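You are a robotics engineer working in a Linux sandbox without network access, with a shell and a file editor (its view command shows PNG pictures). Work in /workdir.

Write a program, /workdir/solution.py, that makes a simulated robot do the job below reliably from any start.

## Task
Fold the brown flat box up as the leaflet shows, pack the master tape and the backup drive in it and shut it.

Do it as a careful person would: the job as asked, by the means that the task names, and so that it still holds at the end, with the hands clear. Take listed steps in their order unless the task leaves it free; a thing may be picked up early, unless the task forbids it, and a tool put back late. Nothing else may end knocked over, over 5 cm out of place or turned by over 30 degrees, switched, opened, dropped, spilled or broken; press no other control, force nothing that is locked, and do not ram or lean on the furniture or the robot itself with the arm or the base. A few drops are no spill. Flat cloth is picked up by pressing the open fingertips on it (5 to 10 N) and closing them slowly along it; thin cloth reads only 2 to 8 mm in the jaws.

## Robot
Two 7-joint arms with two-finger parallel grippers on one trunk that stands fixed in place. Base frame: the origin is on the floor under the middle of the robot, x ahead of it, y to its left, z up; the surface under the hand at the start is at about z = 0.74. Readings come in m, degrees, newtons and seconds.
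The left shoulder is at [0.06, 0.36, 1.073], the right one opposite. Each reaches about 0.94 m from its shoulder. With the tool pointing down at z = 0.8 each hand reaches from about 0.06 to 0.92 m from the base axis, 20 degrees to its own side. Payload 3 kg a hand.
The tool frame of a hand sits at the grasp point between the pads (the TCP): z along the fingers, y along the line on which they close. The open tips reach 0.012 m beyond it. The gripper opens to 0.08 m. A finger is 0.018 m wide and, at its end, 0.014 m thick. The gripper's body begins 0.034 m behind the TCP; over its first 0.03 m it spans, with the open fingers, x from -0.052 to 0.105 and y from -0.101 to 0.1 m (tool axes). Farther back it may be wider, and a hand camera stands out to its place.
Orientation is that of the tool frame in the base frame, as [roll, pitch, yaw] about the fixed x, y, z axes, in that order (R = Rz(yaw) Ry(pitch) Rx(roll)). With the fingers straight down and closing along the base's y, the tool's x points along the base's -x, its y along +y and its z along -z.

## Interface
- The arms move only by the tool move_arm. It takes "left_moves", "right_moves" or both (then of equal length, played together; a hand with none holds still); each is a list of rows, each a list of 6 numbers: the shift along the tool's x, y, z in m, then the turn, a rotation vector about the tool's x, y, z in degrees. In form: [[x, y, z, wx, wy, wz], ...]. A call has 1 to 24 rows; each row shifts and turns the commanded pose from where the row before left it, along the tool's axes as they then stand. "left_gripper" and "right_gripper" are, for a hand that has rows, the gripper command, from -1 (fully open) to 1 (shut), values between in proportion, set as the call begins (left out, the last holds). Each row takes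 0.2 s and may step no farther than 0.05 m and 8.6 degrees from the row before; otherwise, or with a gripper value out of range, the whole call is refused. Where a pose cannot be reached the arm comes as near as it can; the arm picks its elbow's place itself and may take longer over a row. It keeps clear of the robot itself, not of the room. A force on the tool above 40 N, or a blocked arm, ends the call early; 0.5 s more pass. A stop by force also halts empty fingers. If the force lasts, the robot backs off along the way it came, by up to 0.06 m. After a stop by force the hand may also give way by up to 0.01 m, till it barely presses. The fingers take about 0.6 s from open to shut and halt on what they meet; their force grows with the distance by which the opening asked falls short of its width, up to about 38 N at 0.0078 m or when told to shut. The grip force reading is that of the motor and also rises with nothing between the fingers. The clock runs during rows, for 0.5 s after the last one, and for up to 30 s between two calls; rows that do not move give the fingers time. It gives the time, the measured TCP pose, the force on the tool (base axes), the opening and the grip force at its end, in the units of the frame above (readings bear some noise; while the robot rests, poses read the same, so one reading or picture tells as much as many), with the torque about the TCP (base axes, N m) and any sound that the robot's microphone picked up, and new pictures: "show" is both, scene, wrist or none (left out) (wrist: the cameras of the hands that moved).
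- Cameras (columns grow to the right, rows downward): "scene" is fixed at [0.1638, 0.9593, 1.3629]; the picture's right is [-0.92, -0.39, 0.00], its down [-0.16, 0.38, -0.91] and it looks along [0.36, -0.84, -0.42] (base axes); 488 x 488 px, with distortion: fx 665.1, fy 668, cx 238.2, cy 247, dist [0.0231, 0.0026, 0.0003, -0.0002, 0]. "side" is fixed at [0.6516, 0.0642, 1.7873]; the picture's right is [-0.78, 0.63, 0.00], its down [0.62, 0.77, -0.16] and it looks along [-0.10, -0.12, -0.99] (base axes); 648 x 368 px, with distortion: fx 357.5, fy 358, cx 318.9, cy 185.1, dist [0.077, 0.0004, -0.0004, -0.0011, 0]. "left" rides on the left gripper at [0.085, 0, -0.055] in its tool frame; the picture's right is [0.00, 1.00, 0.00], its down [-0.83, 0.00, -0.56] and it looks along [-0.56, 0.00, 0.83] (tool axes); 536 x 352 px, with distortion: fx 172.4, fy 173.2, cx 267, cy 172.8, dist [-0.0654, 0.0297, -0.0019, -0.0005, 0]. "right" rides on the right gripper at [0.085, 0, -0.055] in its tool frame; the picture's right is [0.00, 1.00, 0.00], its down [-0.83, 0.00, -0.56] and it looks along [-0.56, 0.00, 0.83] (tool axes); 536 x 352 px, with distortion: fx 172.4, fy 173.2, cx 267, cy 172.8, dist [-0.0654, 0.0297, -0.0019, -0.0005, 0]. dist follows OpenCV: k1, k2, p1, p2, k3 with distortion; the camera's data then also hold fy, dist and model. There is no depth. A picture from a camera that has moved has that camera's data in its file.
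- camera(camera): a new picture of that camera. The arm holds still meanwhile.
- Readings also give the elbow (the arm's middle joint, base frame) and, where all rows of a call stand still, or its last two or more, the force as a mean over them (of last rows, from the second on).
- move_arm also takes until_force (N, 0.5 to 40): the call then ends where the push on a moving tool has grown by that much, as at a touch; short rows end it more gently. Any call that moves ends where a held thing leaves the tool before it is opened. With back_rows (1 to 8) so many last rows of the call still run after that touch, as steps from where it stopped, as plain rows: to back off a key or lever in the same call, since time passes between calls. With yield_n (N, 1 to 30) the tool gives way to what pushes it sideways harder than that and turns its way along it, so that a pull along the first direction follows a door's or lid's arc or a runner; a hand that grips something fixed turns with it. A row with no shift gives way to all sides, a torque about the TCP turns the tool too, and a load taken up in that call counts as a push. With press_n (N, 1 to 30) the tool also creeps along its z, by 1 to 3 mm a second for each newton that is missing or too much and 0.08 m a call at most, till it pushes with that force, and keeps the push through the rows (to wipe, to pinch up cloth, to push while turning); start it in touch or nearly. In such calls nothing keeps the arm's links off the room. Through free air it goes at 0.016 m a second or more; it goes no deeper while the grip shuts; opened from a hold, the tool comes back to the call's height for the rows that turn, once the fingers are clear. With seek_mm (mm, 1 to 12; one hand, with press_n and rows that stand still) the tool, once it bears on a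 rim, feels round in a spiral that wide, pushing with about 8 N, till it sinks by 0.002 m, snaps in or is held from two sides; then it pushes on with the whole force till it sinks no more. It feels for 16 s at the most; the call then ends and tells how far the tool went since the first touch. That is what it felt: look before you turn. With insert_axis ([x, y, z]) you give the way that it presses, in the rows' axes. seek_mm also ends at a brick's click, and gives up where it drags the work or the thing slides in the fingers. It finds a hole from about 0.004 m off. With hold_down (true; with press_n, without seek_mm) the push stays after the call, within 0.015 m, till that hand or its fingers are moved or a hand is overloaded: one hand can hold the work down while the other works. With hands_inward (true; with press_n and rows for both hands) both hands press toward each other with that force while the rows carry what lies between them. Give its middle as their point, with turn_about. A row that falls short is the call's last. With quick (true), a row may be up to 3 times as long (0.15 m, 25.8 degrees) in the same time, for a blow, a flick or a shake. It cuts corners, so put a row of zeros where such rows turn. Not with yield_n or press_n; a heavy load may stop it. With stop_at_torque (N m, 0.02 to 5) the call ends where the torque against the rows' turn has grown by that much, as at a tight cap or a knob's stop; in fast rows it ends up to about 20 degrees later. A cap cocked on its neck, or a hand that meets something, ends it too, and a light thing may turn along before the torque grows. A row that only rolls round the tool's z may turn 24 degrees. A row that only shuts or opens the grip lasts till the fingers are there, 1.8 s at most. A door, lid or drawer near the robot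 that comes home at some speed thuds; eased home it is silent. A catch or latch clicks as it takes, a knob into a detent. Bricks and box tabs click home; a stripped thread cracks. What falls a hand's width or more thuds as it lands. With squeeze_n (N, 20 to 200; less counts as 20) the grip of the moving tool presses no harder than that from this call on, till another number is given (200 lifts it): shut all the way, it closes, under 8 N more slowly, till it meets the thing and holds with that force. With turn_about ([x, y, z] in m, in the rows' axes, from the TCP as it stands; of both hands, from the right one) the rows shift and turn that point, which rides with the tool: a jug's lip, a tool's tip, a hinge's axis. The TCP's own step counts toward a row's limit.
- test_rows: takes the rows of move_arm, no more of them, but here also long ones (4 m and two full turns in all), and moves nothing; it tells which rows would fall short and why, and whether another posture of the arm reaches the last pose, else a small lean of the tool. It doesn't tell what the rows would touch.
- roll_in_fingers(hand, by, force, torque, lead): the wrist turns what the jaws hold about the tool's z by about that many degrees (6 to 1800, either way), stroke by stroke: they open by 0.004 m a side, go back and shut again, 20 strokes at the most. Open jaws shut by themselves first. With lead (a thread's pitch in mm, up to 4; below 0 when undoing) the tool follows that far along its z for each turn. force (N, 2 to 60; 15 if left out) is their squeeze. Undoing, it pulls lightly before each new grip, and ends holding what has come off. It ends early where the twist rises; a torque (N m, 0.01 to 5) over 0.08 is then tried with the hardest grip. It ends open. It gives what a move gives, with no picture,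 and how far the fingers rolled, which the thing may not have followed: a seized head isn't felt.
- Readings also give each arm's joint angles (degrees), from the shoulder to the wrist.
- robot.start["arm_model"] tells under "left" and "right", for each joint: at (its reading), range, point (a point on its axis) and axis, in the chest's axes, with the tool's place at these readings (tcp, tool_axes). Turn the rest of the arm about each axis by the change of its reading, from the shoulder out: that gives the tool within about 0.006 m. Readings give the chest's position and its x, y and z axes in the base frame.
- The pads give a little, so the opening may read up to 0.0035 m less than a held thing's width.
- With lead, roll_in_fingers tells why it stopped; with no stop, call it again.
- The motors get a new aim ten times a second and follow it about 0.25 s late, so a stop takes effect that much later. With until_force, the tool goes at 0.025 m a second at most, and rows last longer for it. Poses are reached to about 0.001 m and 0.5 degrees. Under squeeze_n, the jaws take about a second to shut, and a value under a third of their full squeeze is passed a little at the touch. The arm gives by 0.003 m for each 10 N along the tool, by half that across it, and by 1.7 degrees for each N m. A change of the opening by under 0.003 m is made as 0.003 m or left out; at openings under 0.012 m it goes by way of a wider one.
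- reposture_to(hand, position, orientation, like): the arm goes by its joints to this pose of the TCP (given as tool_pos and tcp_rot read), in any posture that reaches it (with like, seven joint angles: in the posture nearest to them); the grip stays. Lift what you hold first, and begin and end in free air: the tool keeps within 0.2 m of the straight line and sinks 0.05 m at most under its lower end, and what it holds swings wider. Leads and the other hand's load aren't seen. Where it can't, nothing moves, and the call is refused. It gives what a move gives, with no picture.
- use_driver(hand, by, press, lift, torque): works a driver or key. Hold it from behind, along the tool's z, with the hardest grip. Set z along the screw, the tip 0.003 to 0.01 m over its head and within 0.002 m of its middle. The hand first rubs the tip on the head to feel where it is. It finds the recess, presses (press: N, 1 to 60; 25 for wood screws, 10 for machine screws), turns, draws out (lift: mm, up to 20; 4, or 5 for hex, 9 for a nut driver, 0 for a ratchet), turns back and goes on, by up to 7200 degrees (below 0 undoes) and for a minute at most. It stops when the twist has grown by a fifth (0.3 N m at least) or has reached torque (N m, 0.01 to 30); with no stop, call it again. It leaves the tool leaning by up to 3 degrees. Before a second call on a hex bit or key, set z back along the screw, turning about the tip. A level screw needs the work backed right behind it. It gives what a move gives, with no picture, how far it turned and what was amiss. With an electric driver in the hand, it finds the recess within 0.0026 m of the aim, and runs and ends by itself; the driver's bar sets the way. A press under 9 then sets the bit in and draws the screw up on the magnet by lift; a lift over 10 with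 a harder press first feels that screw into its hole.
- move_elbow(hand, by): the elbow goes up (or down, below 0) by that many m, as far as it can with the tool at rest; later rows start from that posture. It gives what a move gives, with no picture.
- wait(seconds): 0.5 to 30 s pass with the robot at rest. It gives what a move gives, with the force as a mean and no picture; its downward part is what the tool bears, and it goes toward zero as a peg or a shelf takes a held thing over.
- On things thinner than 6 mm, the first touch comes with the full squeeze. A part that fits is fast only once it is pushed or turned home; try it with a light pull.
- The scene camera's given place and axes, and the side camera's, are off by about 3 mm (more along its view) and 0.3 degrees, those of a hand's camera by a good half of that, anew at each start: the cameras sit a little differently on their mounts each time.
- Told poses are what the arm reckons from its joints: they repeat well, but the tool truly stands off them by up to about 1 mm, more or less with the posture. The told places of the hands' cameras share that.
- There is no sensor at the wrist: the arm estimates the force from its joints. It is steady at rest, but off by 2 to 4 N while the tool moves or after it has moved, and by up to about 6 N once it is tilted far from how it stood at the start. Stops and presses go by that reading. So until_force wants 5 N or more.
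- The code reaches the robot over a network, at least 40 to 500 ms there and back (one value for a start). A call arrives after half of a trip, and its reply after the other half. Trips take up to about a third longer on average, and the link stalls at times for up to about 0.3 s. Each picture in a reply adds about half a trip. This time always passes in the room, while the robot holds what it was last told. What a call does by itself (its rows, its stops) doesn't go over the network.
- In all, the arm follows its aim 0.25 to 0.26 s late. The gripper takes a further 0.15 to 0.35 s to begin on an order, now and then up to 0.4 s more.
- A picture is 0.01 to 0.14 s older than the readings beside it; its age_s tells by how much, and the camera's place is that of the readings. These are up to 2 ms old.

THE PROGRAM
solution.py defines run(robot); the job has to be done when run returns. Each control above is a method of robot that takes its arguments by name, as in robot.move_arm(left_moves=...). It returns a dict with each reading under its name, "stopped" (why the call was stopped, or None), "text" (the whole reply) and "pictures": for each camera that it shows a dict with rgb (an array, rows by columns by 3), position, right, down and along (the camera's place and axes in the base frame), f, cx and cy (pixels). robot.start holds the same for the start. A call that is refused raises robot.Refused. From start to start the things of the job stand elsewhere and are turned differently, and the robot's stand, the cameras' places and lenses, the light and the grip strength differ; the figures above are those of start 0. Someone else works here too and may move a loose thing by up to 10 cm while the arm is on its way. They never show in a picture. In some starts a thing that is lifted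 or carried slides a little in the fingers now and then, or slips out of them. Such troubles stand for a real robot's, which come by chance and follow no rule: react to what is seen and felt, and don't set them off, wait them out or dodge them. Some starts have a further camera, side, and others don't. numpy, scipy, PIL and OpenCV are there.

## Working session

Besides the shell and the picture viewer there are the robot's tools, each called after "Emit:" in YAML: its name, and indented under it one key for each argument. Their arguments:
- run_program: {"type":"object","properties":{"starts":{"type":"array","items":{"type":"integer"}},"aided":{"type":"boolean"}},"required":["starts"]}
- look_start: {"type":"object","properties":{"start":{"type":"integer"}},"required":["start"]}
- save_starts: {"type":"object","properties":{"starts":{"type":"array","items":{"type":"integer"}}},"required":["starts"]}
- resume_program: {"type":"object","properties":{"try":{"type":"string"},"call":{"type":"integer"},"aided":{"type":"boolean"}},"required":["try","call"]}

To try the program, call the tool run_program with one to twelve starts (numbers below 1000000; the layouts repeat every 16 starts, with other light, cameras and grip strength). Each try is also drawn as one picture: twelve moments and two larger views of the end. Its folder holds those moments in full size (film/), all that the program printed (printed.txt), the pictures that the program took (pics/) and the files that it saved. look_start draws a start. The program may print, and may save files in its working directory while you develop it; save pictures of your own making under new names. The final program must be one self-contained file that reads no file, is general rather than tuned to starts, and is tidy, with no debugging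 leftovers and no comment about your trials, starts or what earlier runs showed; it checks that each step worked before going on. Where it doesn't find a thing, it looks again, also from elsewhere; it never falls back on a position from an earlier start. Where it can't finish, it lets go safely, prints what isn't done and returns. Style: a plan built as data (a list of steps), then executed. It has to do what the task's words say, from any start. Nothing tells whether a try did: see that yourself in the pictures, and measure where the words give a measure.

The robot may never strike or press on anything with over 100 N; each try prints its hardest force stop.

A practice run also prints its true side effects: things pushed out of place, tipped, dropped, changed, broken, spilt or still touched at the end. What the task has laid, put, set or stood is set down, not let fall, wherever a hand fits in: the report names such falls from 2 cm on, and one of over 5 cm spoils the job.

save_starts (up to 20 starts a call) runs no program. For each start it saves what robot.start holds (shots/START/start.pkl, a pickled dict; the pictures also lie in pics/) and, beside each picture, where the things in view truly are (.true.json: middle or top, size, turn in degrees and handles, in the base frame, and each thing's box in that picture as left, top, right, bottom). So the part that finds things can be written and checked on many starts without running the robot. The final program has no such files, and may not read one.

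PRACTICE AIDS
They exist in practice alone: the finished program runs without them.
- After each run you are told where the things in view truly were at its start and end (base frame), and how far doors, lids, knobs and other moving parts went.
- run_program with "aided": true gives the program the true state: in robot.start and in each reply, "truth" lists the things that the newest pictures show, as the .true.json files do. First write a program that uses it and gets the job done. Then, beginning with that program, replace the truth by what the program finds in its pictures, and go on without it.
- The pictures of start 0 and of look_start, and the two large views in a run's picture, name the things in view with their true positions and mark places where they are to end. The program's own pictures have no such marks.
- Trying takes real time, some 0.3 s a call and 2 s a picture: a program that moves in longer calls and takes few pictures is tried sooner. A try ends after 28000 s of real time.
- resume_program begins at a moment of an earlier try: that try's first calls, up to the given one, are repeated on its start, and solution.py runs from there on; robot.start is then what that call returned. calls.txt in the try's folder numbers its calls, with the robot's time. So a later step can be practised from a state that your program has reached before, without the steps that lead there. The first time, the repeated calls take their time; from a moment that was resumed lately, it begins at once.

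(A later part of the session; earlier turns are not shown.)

View /workdir/tmp/a.png

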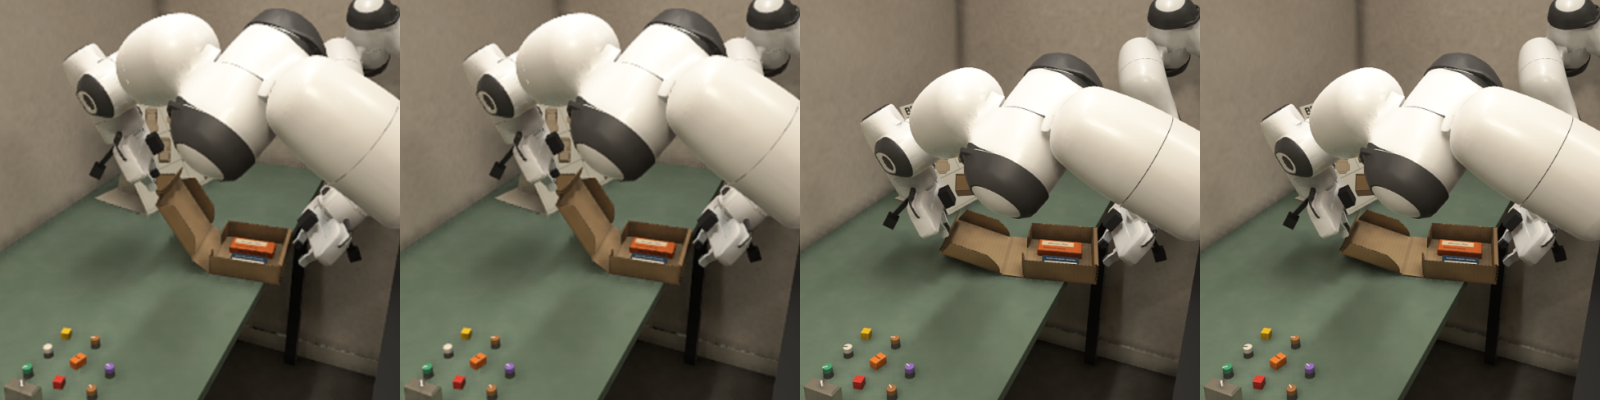

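```bash
cd /workdir/dev; cat lib1.py; cat mk.sh lg.sh
```

```text
import numpy as np, cv2, math, pickle
from scipy.spatial.transform import Rotation as Rot
np.set_printoptions(precision=1, suppress=True, linewidth=200)
TABLE = 740.0
TIP = (0, 0, 12)
def A(*v): return np.array(v, float)
def Rz(a): return Rot.from_euler('z', a, degrees=True).as_matrix()
def sind(a): return math.sin(math.radians(a))
def cosd(a): return math.cos(math.radians(a))
def wrap(a): return (a+180) % 360-180
def turn(az, lean=(0, 0)):
    """tool axes: camera towards azimuth az, the wrist leaning by lean = (deg towards +x, deg towards +y)"""
    return Rot.from_rotvec([-lean[1], lean[0], 0], degrees=True).as_matrix()@Rz(az)@np.diag([1., -1, -1])
def unturn(R, mid):
    up = -R[:, 2]; h = math.hypot(up[0], up[1])
    lean = up[:2]/h*math.degrees(math.atan2(h, up[2])) if h > 1e-9 else np.zeros(2)
    x = Rot.from_rotvec([lean[1], -lean[0], 0], degrees=True).apply(R[:, 0])
    return mid+wrap(math.degrees(math.atan2(x[1], x[0]))-mid), lean
class Frame:
    def __init__(s, x, y, yaw): s.o = A(x, y, TABLE); s.yaw = yaw; s.R = Rz(yaw)
    def pose(s, p, az, lean=(0, 0), at=TIP):
        R = s.R@turn(az, lean)
        return s.o+s.R@A(*p)-R@A(*at), R
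    def inv(s, p): return s.R.T@(A(*p)-s.o)
WORLD = Frame(0, 0, 0)
from scipy.optimize import least_squares
class Arm:
    def __init__(s,start,name):
        m=start['arm_model'][name]; C=A(*start['chest axes']).T; c=A(*start['chest position'])
        s.at=A(*m['at']); s.lo,s.hi=A(*m['range']).T; s.lo[1]=0
        s.pt=(A(*m['point'])@C.T+c)*1000; s.ax=A(*m['axis'])@C.T; s.ax/=np.linalg.norm(s.ax,axis=1)[:,None]
        s.tcp=(C@A(*m['tcp'])+c)*1000; s.R0=C@A(*m['tool_axes']).T; s.side=1 if name=='left' else -1
    def fk(s,q):
        R=np.eye(3); t=np.zeros(3); P=[];Ax=[]
        for Q,p,a in zip(Rot.from_rotvec(s.ax*(q-s.at)[:,None],degrees=True).as_matrix(),s.pt,s.ax):
            P.append(R@p+t); Ax.append(R@a); t=t+R@(p-Q@p); R=R@Q
        return R@s.tcp+t,R@s.R0,P,Ax
    def swivel(s,P):
        u=P[5]-P[0]; u/=np.linalg.norm(u); n=np.cross((0,0,1),u); n/=np.linalg.norm(n); e=P[3]-P[0]
        return s.side*math.degrees(math.atan2(e@n,e@np.cross(u,n)))
    def ik(s,pose,sw):
        def f(q):
            p,R,P,_=s.fk(q); return np.r_[p-pose[0],Rot.from_matrix(R.T@pose[1]).as_rotvec(degrees=True)*3,(s.swivel(P)-sw)*.1]
        az=unturn(pose[1],180-s.side*90)[0]
        q0=np.clip(A(20,20,20,120,0,50,np.clip(s.side*(az-180)+40,-150,110)),s.lo+9,s.hi-9)
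        r=least_squares(f,q0,bounds=(s.lo+8,s.hi-8)); return r.x,np.linalg.norm(r.fun[:6])
class Hand:
    def __init__(s, bot, name, mid): s.bot = bot; s.name = name; s.mid = mid; s.sync(); s.arm = Arm(START, name)
    def read(s, k): return s.bot.last[s.name+'_'+k]
    def meas(s): return A(*s.read('tool_pos'))*1000, Rot.from_euler('xyz', s.read('tcp_rot'), degrees=True).as_matrix()
    @property
    def width(s): return s.read('grip_width')*1000
    def sync(s): s.p, s.R = s.meas()
    def rows(s, poses, step, deg):
        p, R = s.p, s.R; out = []
        for q, Q in poses:
            a0, l0 = unturn(R, s.mid); a1, l1 = unturn(Q, s.mid); p0 = p
            n = max(1, math.ceil(max(np.linalg.norm(q-p)/step, math.hypot(a1-a0, np.linalg.norm(l1-l0))/deg)-1e-6))
            for i in range(1, n+1):
                u = i/n; p1 = p0+(q-p0)*u; R1 = turn(a0+(a1-a0)*u, l0+(l1-l0)*u)
                out.append([float(v) for v in np.r_[R.T@(p1-p)/1000, Rot.from_matrix(R.T@R1).as_rotvec(degrees=True)]]); p, R = p1, R1
        return out
    def call(s, rows, w=None, **kw):
        kw[s.name+'_moves'] = rows
        if w is not None: kw[s.name+'_gripper'] = float(1-w/40)
        s.bot.last = s.bot.r.move_arm(**kw); s.bot.n += 1
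        if s.bot.last['stopped'] and 'until_force' not in kw: log('  STOP', s.name, s.bot.n, s.bot.last['stopped'][:150])
        for l in s.bot.last['text'].split('\n'):
            if 'sound' in l or 'heard' in l or 'click' in l: log('  SND', s.bot.n, l[:100])
        return s.bot.last['stopped']
    def go(s, *poses, step=40, deg=7.5, w=None, **kw):
        rows = s.rows(poses, step, deg)
        for i in range(0, len(rows), 24):
            if s.call(rows[i:i+24], w, **kw): s.sync(); return False
        s.p, s.R = poses[-1]
        e = np.linalg.norm(s.meas()[0]-s.p)
        if e > 18:
            log('  SHORT', s.name, s.bot.n, round(e), [l[:300] for l in s.bot.last['text'].split('\n') if not l.startswith(('left', 'right', 'time', 'chest'))])
            s.sync(); log(s.bot.r.test_rows(**{s.name+'_moves': s.rows(poses[-1:], 400, 90)})['text'][:400]); s.bot.n += 1; joints(s.bot); raise SystemExit
        return True
    def free(s, *poses, **kw):
        ok = s.go(*poses, **kw); p, R = s.meas()
        if not ok: raise SystemExit
        e = np.linalg.norm(p-s.p); er = np.degrees(Rot.from_matrix(R.T@s.R).magnitude())
        if e > 1.5 or er > 1:
            s.sync(); ok = s.go(poses[-1]); p, R = s.meas(); e2 = np.linalg.norm(p-poses[-1][0])
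            if e2 > 1.5: log('  OFF', s.name, s.bot.n, round(e, 1), round(er, 1), round(e2, 1)); s.sync()
        return ok
    def grip(s, w, n=1, **kw): return s.call([[0]*6]*n, w, **kw)
    def jaw(s, w):
        for i in range(4):
            if abs(s.width-w) < 3: return
            s.grip(w if i == 0 else None, 2, squeeze_n=200)
        if abs(s.width-w) >= 3: log('  JAW', s.name, s.bot.n, w, s.width); raise SystemExit
    def shift(s, d, **kw): return s.go((s.p+A(*d), s.R), **kw)
    def axis(s): return [float(v) for v in s.R.T@A(0, 0, -1)]
    def press(s, n, rows=5, w=None, **kw):
        r = s.call([[0]*6]*rows, w, press_n=n, insert_axis=s.axis(), **kw); s.sync(); return r
    def up(s, z, **kw): return s.free((A(s.p[0], s.p[1], TABLE+z), s.R), **kw)
    def over(s, pose, z=130, **kw):
        z += TABLE; q, Q = pose; wp = []
        if s.p[2] < z-2: wp.append((A(s.p[0], s.p[1], z), s.R))
        wp.append((A(q[0], q[1], max(z, q[2])), Q))
        s.free(*wp, **kw); s.elbow()
        if 'w' in kw: s.jaw(kw['w'])
        if q[2] < z-1: s.free(pose)
    def fly(s, pose, z=130, sw=42, w=None):
        z += TABLE; q, Q = pose
        if s.p[2] < z-2: s.free((A(s.p[0], s.p[1], z), s.R))
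        top = A(q[0], q[1], max(z, q[2])); j, e = s.arm.ik((top, Q), sw); t0 = s.bot.last['time_s']
        try: s.bot.last = s.bot.r.reposture_to(hand=s.name, position=list(top/1000), orientation=list(Rot.from_matrix(Q).as_euler('xyz', degrees=True)), like=list(j)); s.bot.n += 1
        except s.bot.r.Refused: log('  FLY refused', s.name, j); joints(s.bot); s.free((top, Q))
        s.p, s.R = top, Q
        log('  FLY', s.name, s.bot.n, '%.1fs' % (s.bot.last['time_s']-t0), round(s.swivel()), round(e, 1), s.meas()[0]-s.p, j.round(), A(*s.read('elbow'))*1000, s.bot.last['stopped'])
        if w is not None: s.jaw(w)
        if q[2] < z-1: s.free(pose)
    def swivel(s): return s.arm.swivel(s.arm.fk(A(*s.read('joint angles')))[2])
    def elbow(s):
        sw = s.swivel()
        if 33 < sw < 65: return
        q, e = s.arm.ik((s.p, s.R), 48)
        try: s.bot.last = s.bot.r.reposture_to(hand=s.name, position=list(s.p/1000), orientation=list(Rot.from_matrix(s.R).as_euler('xyz', degrees=True)), like=list(q)); s.bot.n += 1
        except s.bot.r.Refused: log('  ELB refused', s.name, q); joints(s.bot)
        log('  ELB', s.name, s.bot.n, round(sw), '->', round(s.swivel()), round(e, 1), s.meas()[0]-s.p)
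class Bot:
    def __init__(s, robot):
        global START; START = robot.start if 'arm_model' in robot.start else AM
        s.r = robot; s.last = robot.start; s.n = 0
        s.L = Hand(s, 'left', 90); s.R = Hand(s, 'right', 270)
    def cam(s, c):
        r = s.r.camera(camera=c); s.n += 1; s.truth = r.get('truth', []); return r['pictures'][c]
LOG = open('log.txt', 'w')
def log(*a): print(*a, file=LOG, flush=True)
SHORT = {'right side':'RS','left side':'LS','right back ear':'RBE','left back ear':'LBE','right front ear':'RFE','left front ear':'LFE','back wall':'BW','lid':'LID','lid flap':'LF','right lid wing':'RW','left lid wing':'LW','front wall':'FW','wall top':'WT','inner wall':'IW'}
def look(b, cam='side', tag=''):
    b.cam(cam); o = []; X = None
    for t in b.truth:
        n = t['name']
        if n == 'brown flat box':
            X = Frame(t['centre'][0]*1000, t['centre'][1]*1000, t['yaw']); o.append('box %d %d y%g t%g' % (*X.o[:2], X.yaw, t['tilt']))
        elif n[15:] in SHORT and abs(t['now']) > .5: o.append('%s=%.0f' % (SHORT[n[15:]], t['now']))
    ax = [t['pivot'] for t in b.truth if 'pivot' in t]
    log('LOOK', b.n, tag, *o)
    return X
def st(h, X, tag='', at=TIP):
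    p, R = h.meas()
    log(h.bot.n, tag, h.name[0], 'p', X.inv(p+R@A(*at)), 'F', X.R.T@A(*h.read('force')), 'w%.1f' % h.width)
def park(h):
    s = 1 if h.name == 'left' else -1
    h.over(WORLD.pose((400, s*270-60, 230), 180), z=150)
def bear(h, n):
    for i in range(6):
        f = h.read('force')[2]
        if abs(n-f) < 2.5: return True
        if not h.shift((0, 0, -max(-6, min(6, (n-f)/3.3))), step=2): return False
def land(h, X, p, az, lean=(0, 0), w=0, n=20, at=TIP, z=130):
    p = A(*p)
    h.over(X.pose(p+(0, 0, 10), az, lean, at), z=z, w=w)
    h.go(X.pose(p+(0, 0, -6), az, lean, at), step=3, until_force=6)
    bear(h, n); st(h, X, 'land', at)

def joints(b): log('  J', *[A(*h.read('joint angles')).round().astype(int) for h in (b.L, b.R)], round(b.L.swivel()), round(b.R.swivel()))
AM = {'arm_model': {'left': {'at': [2.87, 1.82, 3.45, 122.62, -0.1, 55.55, 6.44], 'range': [[-164.0, 164.0], [-99.0, 99.0], [-164.0, 164.0], [6.0, 174.0], [-164.0, 164.0], [-33.0, 179.0], [-209.0, 119.0]], 'point': [[0.06, 0.36, 0.0], [0.06, 0.36, 0.0], [0.07, 0.3595, 0.3158], [0.152, 0.3504, 0.3132], [0.5131, 0.3102, 0.1642], [0.5131, 0.3102, 0.1642], [0.6006, 0.3004, 0.0572]], 'axis': [[0.0, 0.0, -1.0], [0.05, 0.9987, 0.0], [-0.0316, 0.0016, -0.9995], [0.11, 0.9939, -0.0019], [-0.8197, 0.0918, 0.5654], [0.111, 0.9938, -0.0004], [-0.0003, 0.0004, 1.0]], 'slides': [False, False, False, False, False, False, False], 'tcp': [0.6006, 0.3003, -0.0428], 'tool_axes': [[-1.0, -0.0012, -0.0003], [-0.0012, 1.0, -0.0004], [0.0003, -0.0004, -1.0]]}, 'right': {'at': [11.46, 4.91, 5.26, 112.58, -0.47, 62.53, 16.85], 'range': [[-164.0, 164.0], [-99.0, 99.0], [-164.0, 164.0], [6.0, 174.0], [-164.0, 164.0], [-33.0, 179.0], [-209.0, 119.0]], 'point': [[0.06, -0.36, 0.0], [0.06, -0.36, 0.0], [0.0865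, -0.3546, 0.3148], [0.1653, -0.331, 0.3078], [0.5278, -0.2214, 0.2039], [0.5278, -0.2214, 0.2039], [0.612, -0.1957, 0.0969]], 'axis': [[0.0, 0.0, 1.0], [-0.1986, 0.9801, 0.0], [0.084, 0.017, 0.9963], [-0.2873, 0.9578, 0.0078], [0.8488, 0.2583, -0.4613], [-0.2909, 0.9568, 0.0006], [-0.0002, 0.0006, -1.0]], 'slides': [False, False, False, False, False, False, False], 'tcp': [0.612, -0.1957, -0.0031], 'tool_axes': [[-1.0, -0.0011, 0.0002], [-0.0011, 1.0, 0.0006], [-0.0002, 0.0006, -1.0]]}}, 'chest axes': [[1.0, 0.0004, 0.0], [-0.0004, 1.0, 0.0], [0.0, 0.0, 1.0]], 'chest position': [-0.0001, 0.0, 1.0728]}
#!/bin/bash
cd /workdir/dev; cat lib1.py ops.py ${1:-t.py} > ../solution.py; python3 -m py_compile ../solution.py
#!/bin/bash
cat $(ls -d /workdir/runs/* | tail -1)/log.txt | cut -c1-${1:-170}
```

```bash
cd /workdir/dev; cat ops.py; echo ------; cat t.py; ls /workdir /workdir/tmp
```

```text
def vec(az): return A(cosd(az), sind(az), 0)
def ang(b, k):
    for t in b.truth:
        if SHORT.get(t['name'][15:]) == k: return t['now']
def pry(b, h, X, edge, out, az, N=21, l0=2.4, last=((0, 8, 3), (0, 6, 3))):
    d = vec(out)
    p = A(*edge, 1.5)-d*36
    h.over(X.pose(p+(0, 0, 10), az, d[:2]*l0), z=110, w=80)
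    h.go(X.pose(p-(0, 0, 8), az, d[:2]*l0), step=3, until_force=5)
    s = -np.sign(h.R[:, 1]@X.R@d)      # tool y of the inner finger
    def rep(t): h.sync(); st(h, X, t+' %.1f g%.0f' % (np.linalg.norm(unturn(X.R.T@h.R, 0)[1]), h.read('grip_force')))
    h.call([[0, s*.002, 0, 0, 0, 0]]*2, 75, squeeze_n=20)
    h.call([[0, 0, 0, s*1.7, 0, 0]]+[[0]*6]*5, press_n=N, insert_axis=h.axis())
    for k, a, n in ((2, 8, 4), (0, 8, 3))+last:
        stop = h.call([[0, 0, 0, s*.1, 0, 0]]*k+[[0, 0, 0, s*a/n, 0, 0]]*n, 0, turn_about=[0, s*(h.width/2000+.004), .012], squeeze_n=20, press_n=N, insert_axis=h.axis())
        rep('roll')
        if stop or h.read('grip_force') < 3: break
    j = -s*h.R[:, 1]; w = h.width
    h.shift(j*4+A(0, 0, 9), w=min(80, w+8), step=5)
    h.go((h.p+X.R@d*12+A(0, 0, 10), h.R), (h.p+X.R@d*16+A(0, 0, 80), h.R), step=15)
def pry_until(b, h, k, edge, out, az, **kw):
    for i in range(4):
        X = look(b, h.name, k); a = ang(b, k)
        if a > 16: return X
        pry(b, h, X, edge, out, az, **kw)
def hold(g, X, x, y, lean=12, w=80, z=110):
    s = 1 if g.name == 'right' else -1
    land(g, X, (s*x, y, 3), 90-s*90, (s*lean, 0), w=w, n=23, at=(9, 0, 12), z=z)
C = (-9, 0, 12)
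def holdat(g, X, xy, az, lean=12, z=110):
    land(g, X, (*xy, 3), az, vec(az)[:2]*lean, w=80, n=23, at=(9, 0, 12), z=z)
def servo(h, pose, cap=33, n=4):
    for i in range(n):
        e = pose[0]-h.meas()[0]; room = (cap-np.linalg.norm(h.read('force')))/3
        if np.linalg.norm(e) < .7 or room < .5: break
        if not h.shift(e*min(1.3, room/np.linalg.norm(e)), step=2): break
def overfold(b, h, X, hinge, out, az, L=43, lean=15, end=160):
    d = vec(out); sy = -np.sign(turn(az)[:, 1]@d); at = (0, sy*14.5, 12)
    def P(r, z): return X.pose(A(*hinge, z)+d*r, az, d[:2]*lean, at)
    def arc(t):
        rho = np.interp(t, (100, 125), (L-9, L-7))
        return P(rho*cosd(t)+1.5*sind(t), 1.5+rho*sind(t)-1.5*cosd(t))
    z0 = 2+29*sind(lean)
    h.over(P(L+5, z0), w=0, z=60)
    h.go(P(L-3, z0), P(.73*L, .68*L-8), *[arc(t) for t in range(50, 140, 15)], step=7)
    h.go(arc(140), arc(150), arc(end), step=3); st(h, X, 'push', at); look(b, h.name)
    servo(h, arc(end)); st(h, X, 'servo', at); look(b, h.name)
    h.go(*[arc(t) for t in (150, 135, 120, 105, 90, 75)], P(18, L+14), step=8)
def ear(b, h, X, s, f, end=168):
    rho = 36 if f < 0 else 32
    def B(e, back=0, z=24):
        d = 1.5+14.5*abs(cosd(e))+9*abs(sind(e))+back
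        return X.pose((s*(86.5-rho*sind(e)+d*cosd(e)), f*(73+rho*cosd(e)+d*sind(e)), z), 90*f, (0, f*10))
    h.over(B(-50, 10), w=0, z=75)
    if not h.go(*[B(e) for e in (-50, -25, 0, 22, 45, 68, 90, 112, 135, end)], step=8): raise SystemExit
    st(h, X, 'ear'); look(b, h.name)
    h.go(B(135), B(112), B(90), B(75), B(75, z=75), step=12)
def clamp(g, X, s, y, lean=22, z=90, low=17):
    f = np.sign(y)
    g.over(X.pose((s*86.5, y, low), 90*f, (0, f*lean)), z=z, w=44)
    g.grip(0, 2, squeeze_n=200); g.jaw(2); st(g, X, 'clamp')
def unclamp(g, z=80):
    g.jaw(44); g.up(z)
def chain(b, h, X, x=45):
    def B(y, z, lean, w, back=0): return X.pose((x, y, z), 0, (0, -lean), (0, -(w/2+back), 12))
    h.over(B(-174, 12, 21, 0, 14.5), w=0, z=110)
    h.go(B(-152, 12, 21, 0, 14.5), B(-142, 29, 24, 0, 14.5), B(-128, 48, 28, 0, 14.5), B(-108, 63, 33, 0, 14.5), step=7); st(h, X, 'rise'); look(b, h.name)
    h.go(B(-86, 70, 35, 0, 14.5), B(-66, 70, 35, 0, 10), step=7); st(h, X, 'rise'); look(b, h.name)
    h.go(B(-66, 67, 35, 42), step=7, w=42); st(h, X, 'open'); look(b, h.name)
    for a in ((-52, 62, 35, 42), (-46, 53, 33, 42), (-45, 42, 20, 38), (-50, 30, 8, 31), (-58, 21, 0, 22), (-67, 15, 0, 13)):
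        ok = h.go(B(*a), step=4, deg=4, w=a[3]); st(h, X, 'curl'); look(b, h.name)
        if not ok or h.read('force')[2] > 22: return
    h.go(X.pose((x, -73, 14), 0), step=3, w=0, squeeze_n=30); h.grip(None); st(h, X, 'pinch'); look(b, h.name)
    h.grip(30); h.up(90); look(b, h.name)
def aside(h, X, y=0, z=130):
    s = 1 if h.name == 'right' else -1
    h.over(X.pose((s*170, y, z), 90-s*90), z=z)
def lock(b, h, X, x=45):
    def B(y, z, lean, w): return X.pose((x, y, z), 0, (0, -lean), (0, w/2, 12))
    def F(t, lean, w, r=36): return B(-76.5-r*cosd(t)-1.5*sind(t), 1.5+r*sind(t)-1.5*cosd(t), lean, w)
    h.over(B(-142, 12, 30, 62), w=62, z=110)
    h.go(B(-120, 12, 30, 62), F(27, 30, 62), F(40, 33, 62), F(55, 36, 62), F(70, 38, 62), F(86, 40, 62), step=7); st(h, X, 'rise'); look(b, h.name)
    w = 62
    for lean, r, w1 in ((40, 36, 40), (18, 32, 33), (4, 27, 26), (0, 22, 18), (0, 17, 12)):
        ok = h.go(F(87, lean, w1, r), step=4, deg=4); h.grip(w1, 2); st(h, X, 'curl'); look(b, h.name)
        if not ok or h.read('force')[2] > 25: return
    h.go(X.pose((x, -73, 18), 0), step=3, w=0, squeeze_n=30); h.grip(None, 4); st(h, X, 'pinch'); look(b, h.name)
    h.jaw(20); look(b, h.name); h.up(90); look(b, h.name)
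def lift(b, h, X, x=-20):
    def G(a, lean):
        p = A(0, 76.5, 1.5)+43*A(0, cosd(a*.6), sind(a*.6))+143*A(0, cosd(a), sind(a))+16*A(0, -sind(a), cosd(a))
        return X.pose((x, *p[1:]), 180, (0, -lean))
    h.over(G(0, 0), w=40, z=80); h.grip(0, 3, squeeze_n=20); h.jaw(2)
    h.go(*[G(a, a*.8) for a in (10, 20, 30, 40, 50, 58)], step=15); st(h, X, 'lift'); look(b, 'side')
    h.go(*[G(a, a*.8) for a in (45, 30, 18)], step=15); st(h, X, 'lower'); look(b, 'side')
    h.jaw(40); h.shift(h.R[:, 2]*-35); look(b, 'side')
def lidpt(bw, psi, r, h):
    return A(76.5, 1.5)+43*A(cosd(bw), sind(bw))+r*A(cosd(psi), sind(psi))+h*A(-sind(psi), cosd(psi))
def winglift(b, h, X, p0=0, top=122, r=70, x=-83):
    def G(a): return X.pose((x, *lidpt(max(0, a-15)*.36 if a > p0 else 0, a, r, 20)), 90, (0, -a*.49), at=(0, 0, 0))
    h.over(G(p0), w=36, z=110); h.grip(0, 3, squeeze_n=20); h.jaw(2)
    h.go(*[G(a) for a in np.linspace(p0, top, 11)[1:]], step=15); st(h, X, 'lift'); look(b, 'side')
    h.go(*[G(a) for a in np.linspace(top, 50, 8)[1:]], step=15); st(h, X, 'lower'); look(b, 'side')
    h.jaw(36); h.shift(h.R[:, 2]*-50); look(b, 'side')
def backwall(b, h, X, x=0, y0=250):
    def P(y, z): return X.pose((x, y, z), 90, (0, 24), at=C)
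    def arc(t): return P(74.5+43*cosd(t), 43*sind(t)-7.5) if t < 66 else P(76.5+34*cosd(t)+1.5*sind(t), 1.5+34*sind(t)-1.5*cosd(t))
    h.over(P(y0, 12), w=0, z=170)
    h.go(P(130, 9), P(117, 9), step=15); st(h, X, 'bw', C); look(b, 'side')
    for ts in ((30, 40, 50), (60, 70, 80), (90, 100)):
        ok = h.go(*[arc(t) for t in ts], step=5); st(h, X, 'bw', C); look(b, 'side')
        if not ok: break
    h.go(*[arc(t) for t in (85, 70, 55, 40)], P(140, 20), step=8); look(b, 'side')
def slide(g, X, Y):
    g.sync(); M = Y.R@X.R.T
    g.go((Y.o+M@(g.p-X.o), M@g.R), step=10, deg=3)
def crease(b, h, X, hinge, out, L=43, end=165, press=0):
    d = vec(out)
    def P(r, z, lean=15): return X.pose(A(*hinge, z)+d*r, out, d[:2]*lean, C)
    def arc(t):
        rho = np.interp(t, (100, 125), (L-9, L-7))
        return P(rho*cosd(t)+1.5*sind(t), 1.5+rho*sind(t)-1.5*cosd(t), np.interp(t, (100, 160), (15, 2)))
    h.over(P(L+6, 7), w=0, z=60)
    h.go(P(L-3, 7), P(.73*L, .68*L-8), *[arc(t) for t in range(50, end-5, 15)], arc(end), step=7); st(h, X, 'push', C)
    if press: h.press(press, 10)
    st(h, X, 'end', C); look(b, h.name)
    back = min(75, .56*end-18)
    h.go(*[arc(t) for t in np.arange(end-15, back, -15)], arc(back), P(L*cosd(back)+8, L+14), step=8)
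def raise_lid(b, h, X, r=70, x=-80.5):
    def G(bw, lid): return X.pose((x, *lidpt(bw, bw+lid, r, 20)), 90, (0, -(bw+lid)*.48), at=(0, 0, 0))
    h.over(G(0, 0), w=36, z=110); h.grip(0, 3, squeeze_n=20); h.jaw(2)
    for path in (((2, 10), (5, 22), (10, 35), (18, 45), (30, 47), (45, 45)), ((58, 38), (70, 30), (80, 23), (88, 17)), ((75, 29), (60, 44), (45, 60)), ((44, 45), (42, 30))):
        h.go(*[G(*a) for a in path], step=12); st(h, X, 'lift'); look(b, 'side')
    h.jaw(36); h.shift(h.R[:, 2]*-45); look(b, 'side')
def item(b, name):
    for t in b.truth:
        if t['name'] == name:
            log('  item', name, t['centre'], t['yaw'], t['tilt']); return Frame(t['centre'][0]*1000, t['centre'][1]*1000, t['yaw']), t['size'][1]*1000
def pack(b, h, X, name, x):
    look(b, 'side'); I, w = item(b, name)
    az = 0 if abs(wrap(I.yaw-150)) < 90 else 180
    h.over(I.pose((0, 0, 4), az), w=w+14, z=120); h.grip(0, 4, squeeze_n=30); st(h, I, 'grip')
    h.up(70); h.grip(None, 3); st(h, I, 'lifted')
    q = X.inv(h.p); h.free((X.pose((-230, q[1], 58), 0)[0], h.R), X.pose((-230, 0, 58), -90))
    h.over(X.pose((x, 0, 14), -90), z=70); h.go(X.pose((x, 0, 6.5), -90), step=3, until_force=6); st(h, X, 'set')
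    h.grip(w+7, 4); st(h, X, 'open'); h.up(64); look(b, h.name); item(b, name)
def shut(b, h, g, X, x=0):
    def H(B, s, lean, back=0): return X.pose((x, 76.5+43*cosd(B)+2+back, 1.5+43*sind(B)), 90, (0, lean), at=(-9, 0, 12-s))
    def G(y, z): return X.pose((0, y, z), -90, (0, -38), at=C)
    def rep(t): st(h, X, t, C); st(g, X, t, C); look(b, 'side')
    g.fly(G(-90, 30), w=60, z=110); g.go(G(-78.5, 30), step=4)
    h.fly(H(36, 10, 28, 105), w=0, z=200); log('== ready', b.n)
    h.go(H(36, 10, 28, 10), step=15); h.go(*[H(*a) for a in ((42, 10, 28), (55, 10, 26), (70, 12, 20), (85, 15, 5, -1), (90, 20, 0, -2), (90, 32, -15, -3))], step=5, deg=3); rep('ajar'); log('== ajar', b.n)
    g.go(G(-96, 30), G(-96, 72), step=10); rep('up')
    g.go(G(-82, 72), G(-76, 67.5), G(-69, 63.5), G(-62.5, 62.5), step=3); rep('tuck')
    h.go(H(90, 35, -19, -3), step=2, deg=1); rep('in')
    g.go(G(-85, 66), G(-110, 80), step=6); rep('off')
    h.go(H(90, 41, -27, -3), step=2, deg=1.5); rep('home'); log('== home', b.n)
    h.go(H(90, 35, -19, -3), H(90, 30, -12, 6), H(90, 20, 0, 30), step=4); rep('free')
    h.up(150); b.r.wait(seconds=20); look(b, 'side')
------
def run(robot):
    b = Bot(robot); L, R = b.L, b.R
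    X = look(b, 'side'); L.up(210)
    slide(R, X, Frame(440, -50, -68)); unclamp(R, 100); R.fly(X.pose((200, -60, 150), -90)); X = look(b, 'side')
    L.fly(X.pose((-230, 60, 210), -90), z=210)
    pack(b, L, X, 'master tape', -26)
    L.jaw(0); L.go(X.pose((22, 0, 64), -90), X.pose((22, 0, 8), -90)); L.go(X.pose((-1.5, 0, 8), -90), step=5); L.go(X.pose((5, 0, 8), -90), X.pose((5, 0, 64), -90))
    L.go(X.pose((-230, 0, 100), -90))
    pack(b, L, X, 'backup drive', 31); X = look(b, 'left'); item(b, 'master tape'); log('== packed', b.n)
    L.go(X.pose((-230, 0, 120), -90)); L.up(210)
    shut(b, L, R, X)
/workdir:
__pycache__
dev
pics
runs
shots
solution.py
start0
tmp

/workdir/tmp:
a.png
b.png
cat.py
hand.py
lay.py
leaf.png
m_left.png
m_right.png
m_scene.png
m_side.png
maps.py
maps2.py
mont.py
top.py
top2.py
```

```bash
cd /workdir/runs/059*; ls; ls film; cat log.txt | cut -c1-200 | tail -40; tail -12 calls.txt | cut -c1-300; cat /workdir/tmp/cat.py
```

```text
calls.txt
film
film.png
log.txt
pics
printed.txt
solution.py
00_659s.png
01_659s.png
02_695s.png
03_695s.png
04_695s.png
05_695s.png
06_737s.png
07_737s.png
08_737s.png
09_737s.png
10_740s.png
11_740s.png
LOOK 1  box 410 -29 y-90 t0 RS=90 LW=91 IW=92 WT=87 FW=89 LID=20 LBE=84 RBE=85 LF=58 LS=89 BW=36 RW=96
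  FLY right 7 2.2s 42 0.0 [ 0.3 -0.7 -0.4] [-98.  45. 110. 166. -58.  51.  64.] [ 108.  -572.9 1315.9] None
LOOK 8  box 440 -51 y-68 t0 LW=91 LF=58 LID=20 LBE=84 WT=87 RW=96 FW=89 IW=92 LS=89 RS=90 BW=35 RBE=85
  FLY left 9 4.6s 42 0.0 [-0.1 -0.2  0.2] [-86.  43. 111. 152. -49.  59.  85.] [ 149.   550.  1323.8] None
LOOK 10  box 440 -51 y-68 t0 WT=87 FW=89 IW=92 RS=90 LW=91 LS=89 LBE=84 LF=58 RBE=85 LID=20 RW=96 BW=35
  item master tape [0.588, 0.163, 0.748] -59.0 0
13 grip l p [-0.7  0.1  3.7] F [-0.3  0.2  2.1] w55.3
15 lifted l p [-0.3 -0.2 57.8] F [-0.9 -0.  -0.1] w55.3
19 set l p [-26.   -0.    7.1] F [0.5 0.2 4.1] w55.3
20 open l p [-26.3   0.    5.8] F [0.1 0.4 1.8] w63.3
LOOK 22  box 440 -51 y-68 t0 LS=89 WT=87 IW=92 FW=89 LBE=84 BW=35 RS=90 RBE=85 LW=91 LID=20 RW=96 LF=58
  item master tape [0.431, -0.027, 0.751] 22.0 0
LOOK 28  box 440 -51 y-68 t0 LS=89 WT=87 LBE=84 LW=91 FW=89 IW=92 RS=90 BW=35 RBE=85 LID=20 LF=58 RW=96
  item backup drive [0.759, 0.183, 0.749] 74.0 0
31 grip l p [0.5 0.3 3.3] F [-0.6 -0.2  1.3] w49.7
33 lifted l p [ 0.4  0.6 57.6] F [ 0.6 -0.2 -1.3] w49.7
37 set l p [31.1  0.3  6.5] F [-0.5 -1.2  2.2] w49.7
38 open l p [31.   0.3  6.5] F [-0.4 -1.2  2.6] w56.7
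LOOK 40  box 441 -52 y-68 t0 RS=90 WT=87 IW=92 RBE=85 FW=89 BW=35 LS=89 LBE=84 RW=96 LID=20 LW=91 LF=58
  item backup drive [0.454, -0.08, 0.752] -158.0 0
LOOK 41  box 441 -52 y-68 t0 RS=90 WT=87 IW=92 RBE=85 FW=89 BW=35 LS=89 LBE=84 RW=96 LID=20 LW=91 LF=58
  item master tape [0.424, -0.012, 0.751] 22.0 0
== packed 41
  FLY right 44 2.6s 51 0.1 [ 0.3  0.2 -0.4] [ -56.   50.   84.  164. -130.   55.  111.] [ 269.  -520.1 1266.1] None
  FLY left 48 5.9s 41 0.0 [ 0.2 -0.1 -0.2] [ -10.   56.   53.   72.  -19.   85. -120.] [ 356.8  343.9 1207. ] None
  STOP left 50 stopped in row 5 (left hand): the force on the tool passed its limit at 41 N (the readings are from after the stop); the commanded pose is now the mea
517 720.9 s move_arm
518 720.9 s camera
519 721.0 s camera
520 723.0 s move_arm
521 724.0 s move_arm
522 726.6 s reposture_to
523 728.0 s move_arm
524 729.7 s move_arm
525 730.9 s move_arm
526 736.8 s reposture_to
527 738.4 s move_arm
528 740.0 s move_arm
import sys,cv2,numpy as np
n=int(sys.argv[1]); sc=float(sys.argv[2]); ims=[]
for f in sys.argv[3:]:
    im=cv2.imread(f)
    im=cv2.resize(im,None,fx=sc,fy=sc,interpolation=cv2.INTER_CUBIC); cv2.putText(im,f.split('/')[-1][:-4],(3,14),0,0.5,(0,255,255),1); ims.append(im)
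H=max(i.shape[0] for i in ims);W=max(i.shape[1] for i in ims)
M=np.zeros((H*((len(ims)+n-1)//n),W*n,3),np.uint8)
for k,im in enumerate(ims): M[k//n*H:k//n*H+im.shape[0],k%n*W:k%n*W+im.shape[1]]=im
cv2.imwrite('/workdir/tmp/a.png',M)
```

View /workdir/tmp/leaf.png

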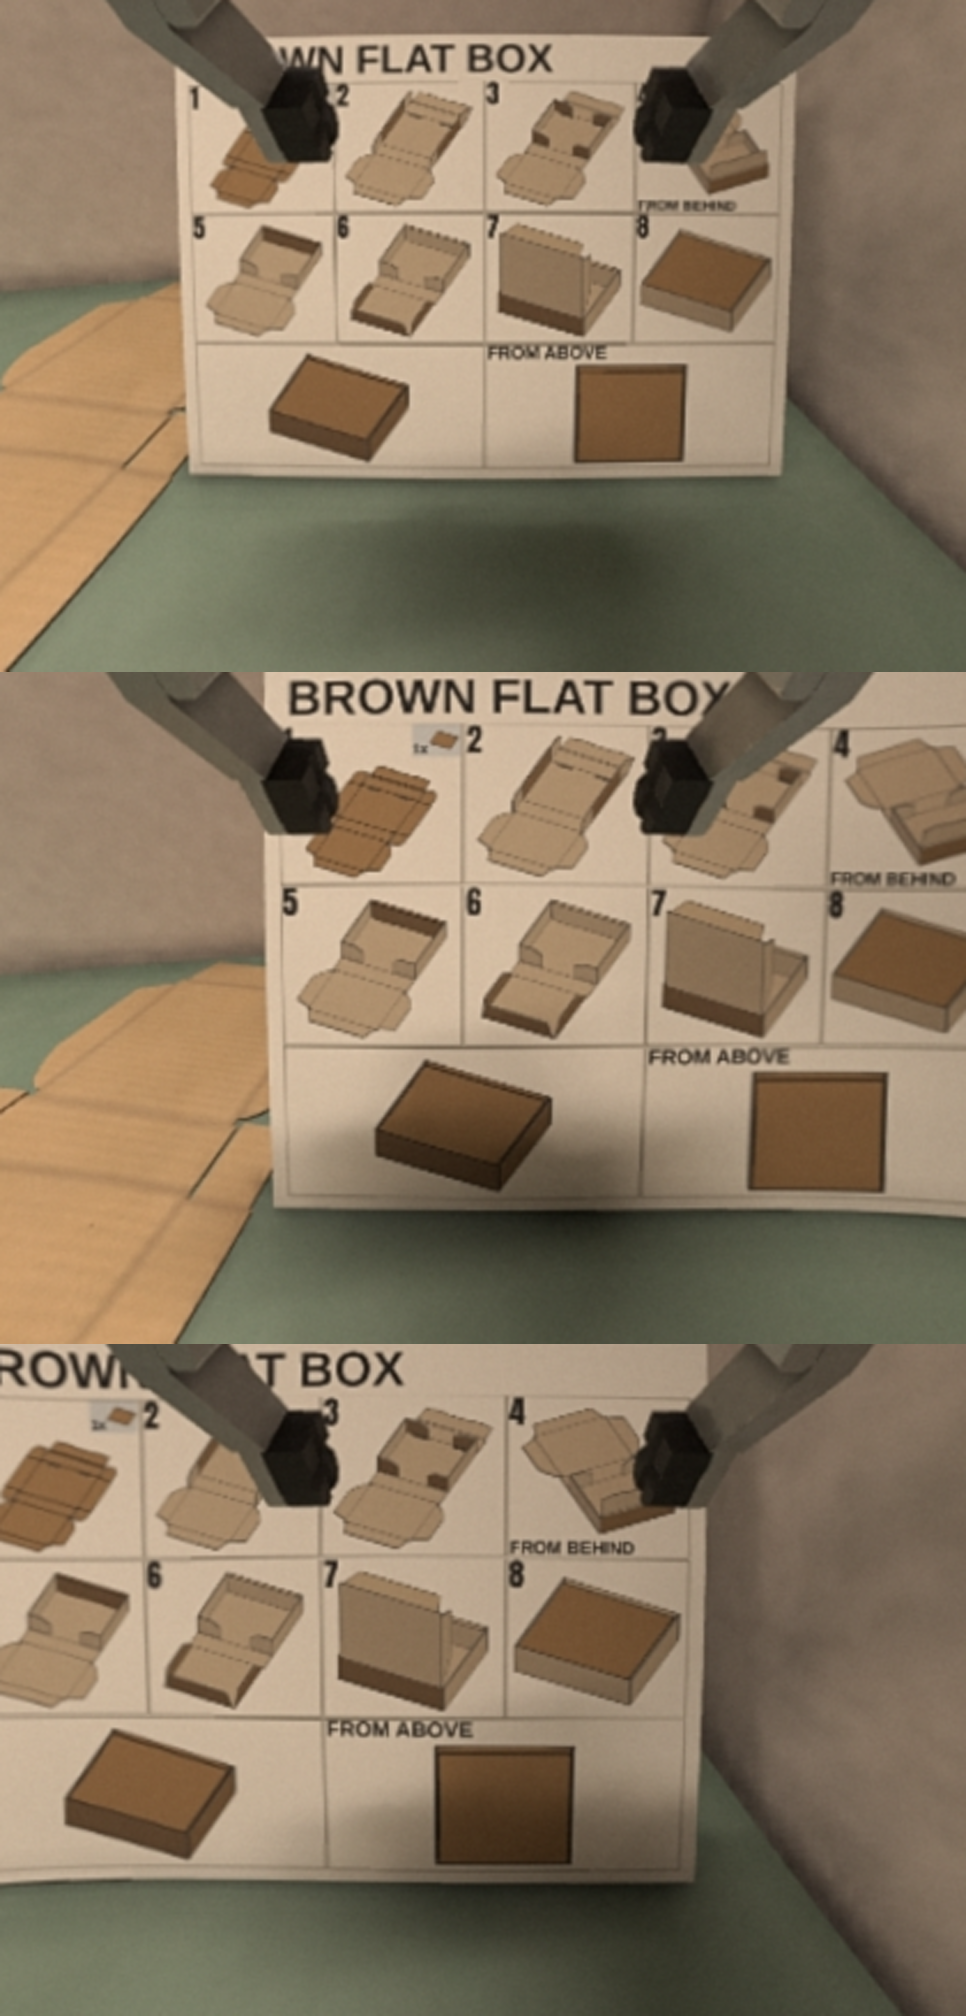

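```bash
cd /workdir/runs/059*; python3 /workdir/tmp/cat.py 2 1 film/06_737s.png film/07_737s.png film/08_737s.png film/09_737s.png film/10_740s.png film/11_740s.png; python3 -c "
import cv2;print(cv2.imread('/workdir/tmp/a.png').shape)"
```

```text
(1200, 1280, 3)
```

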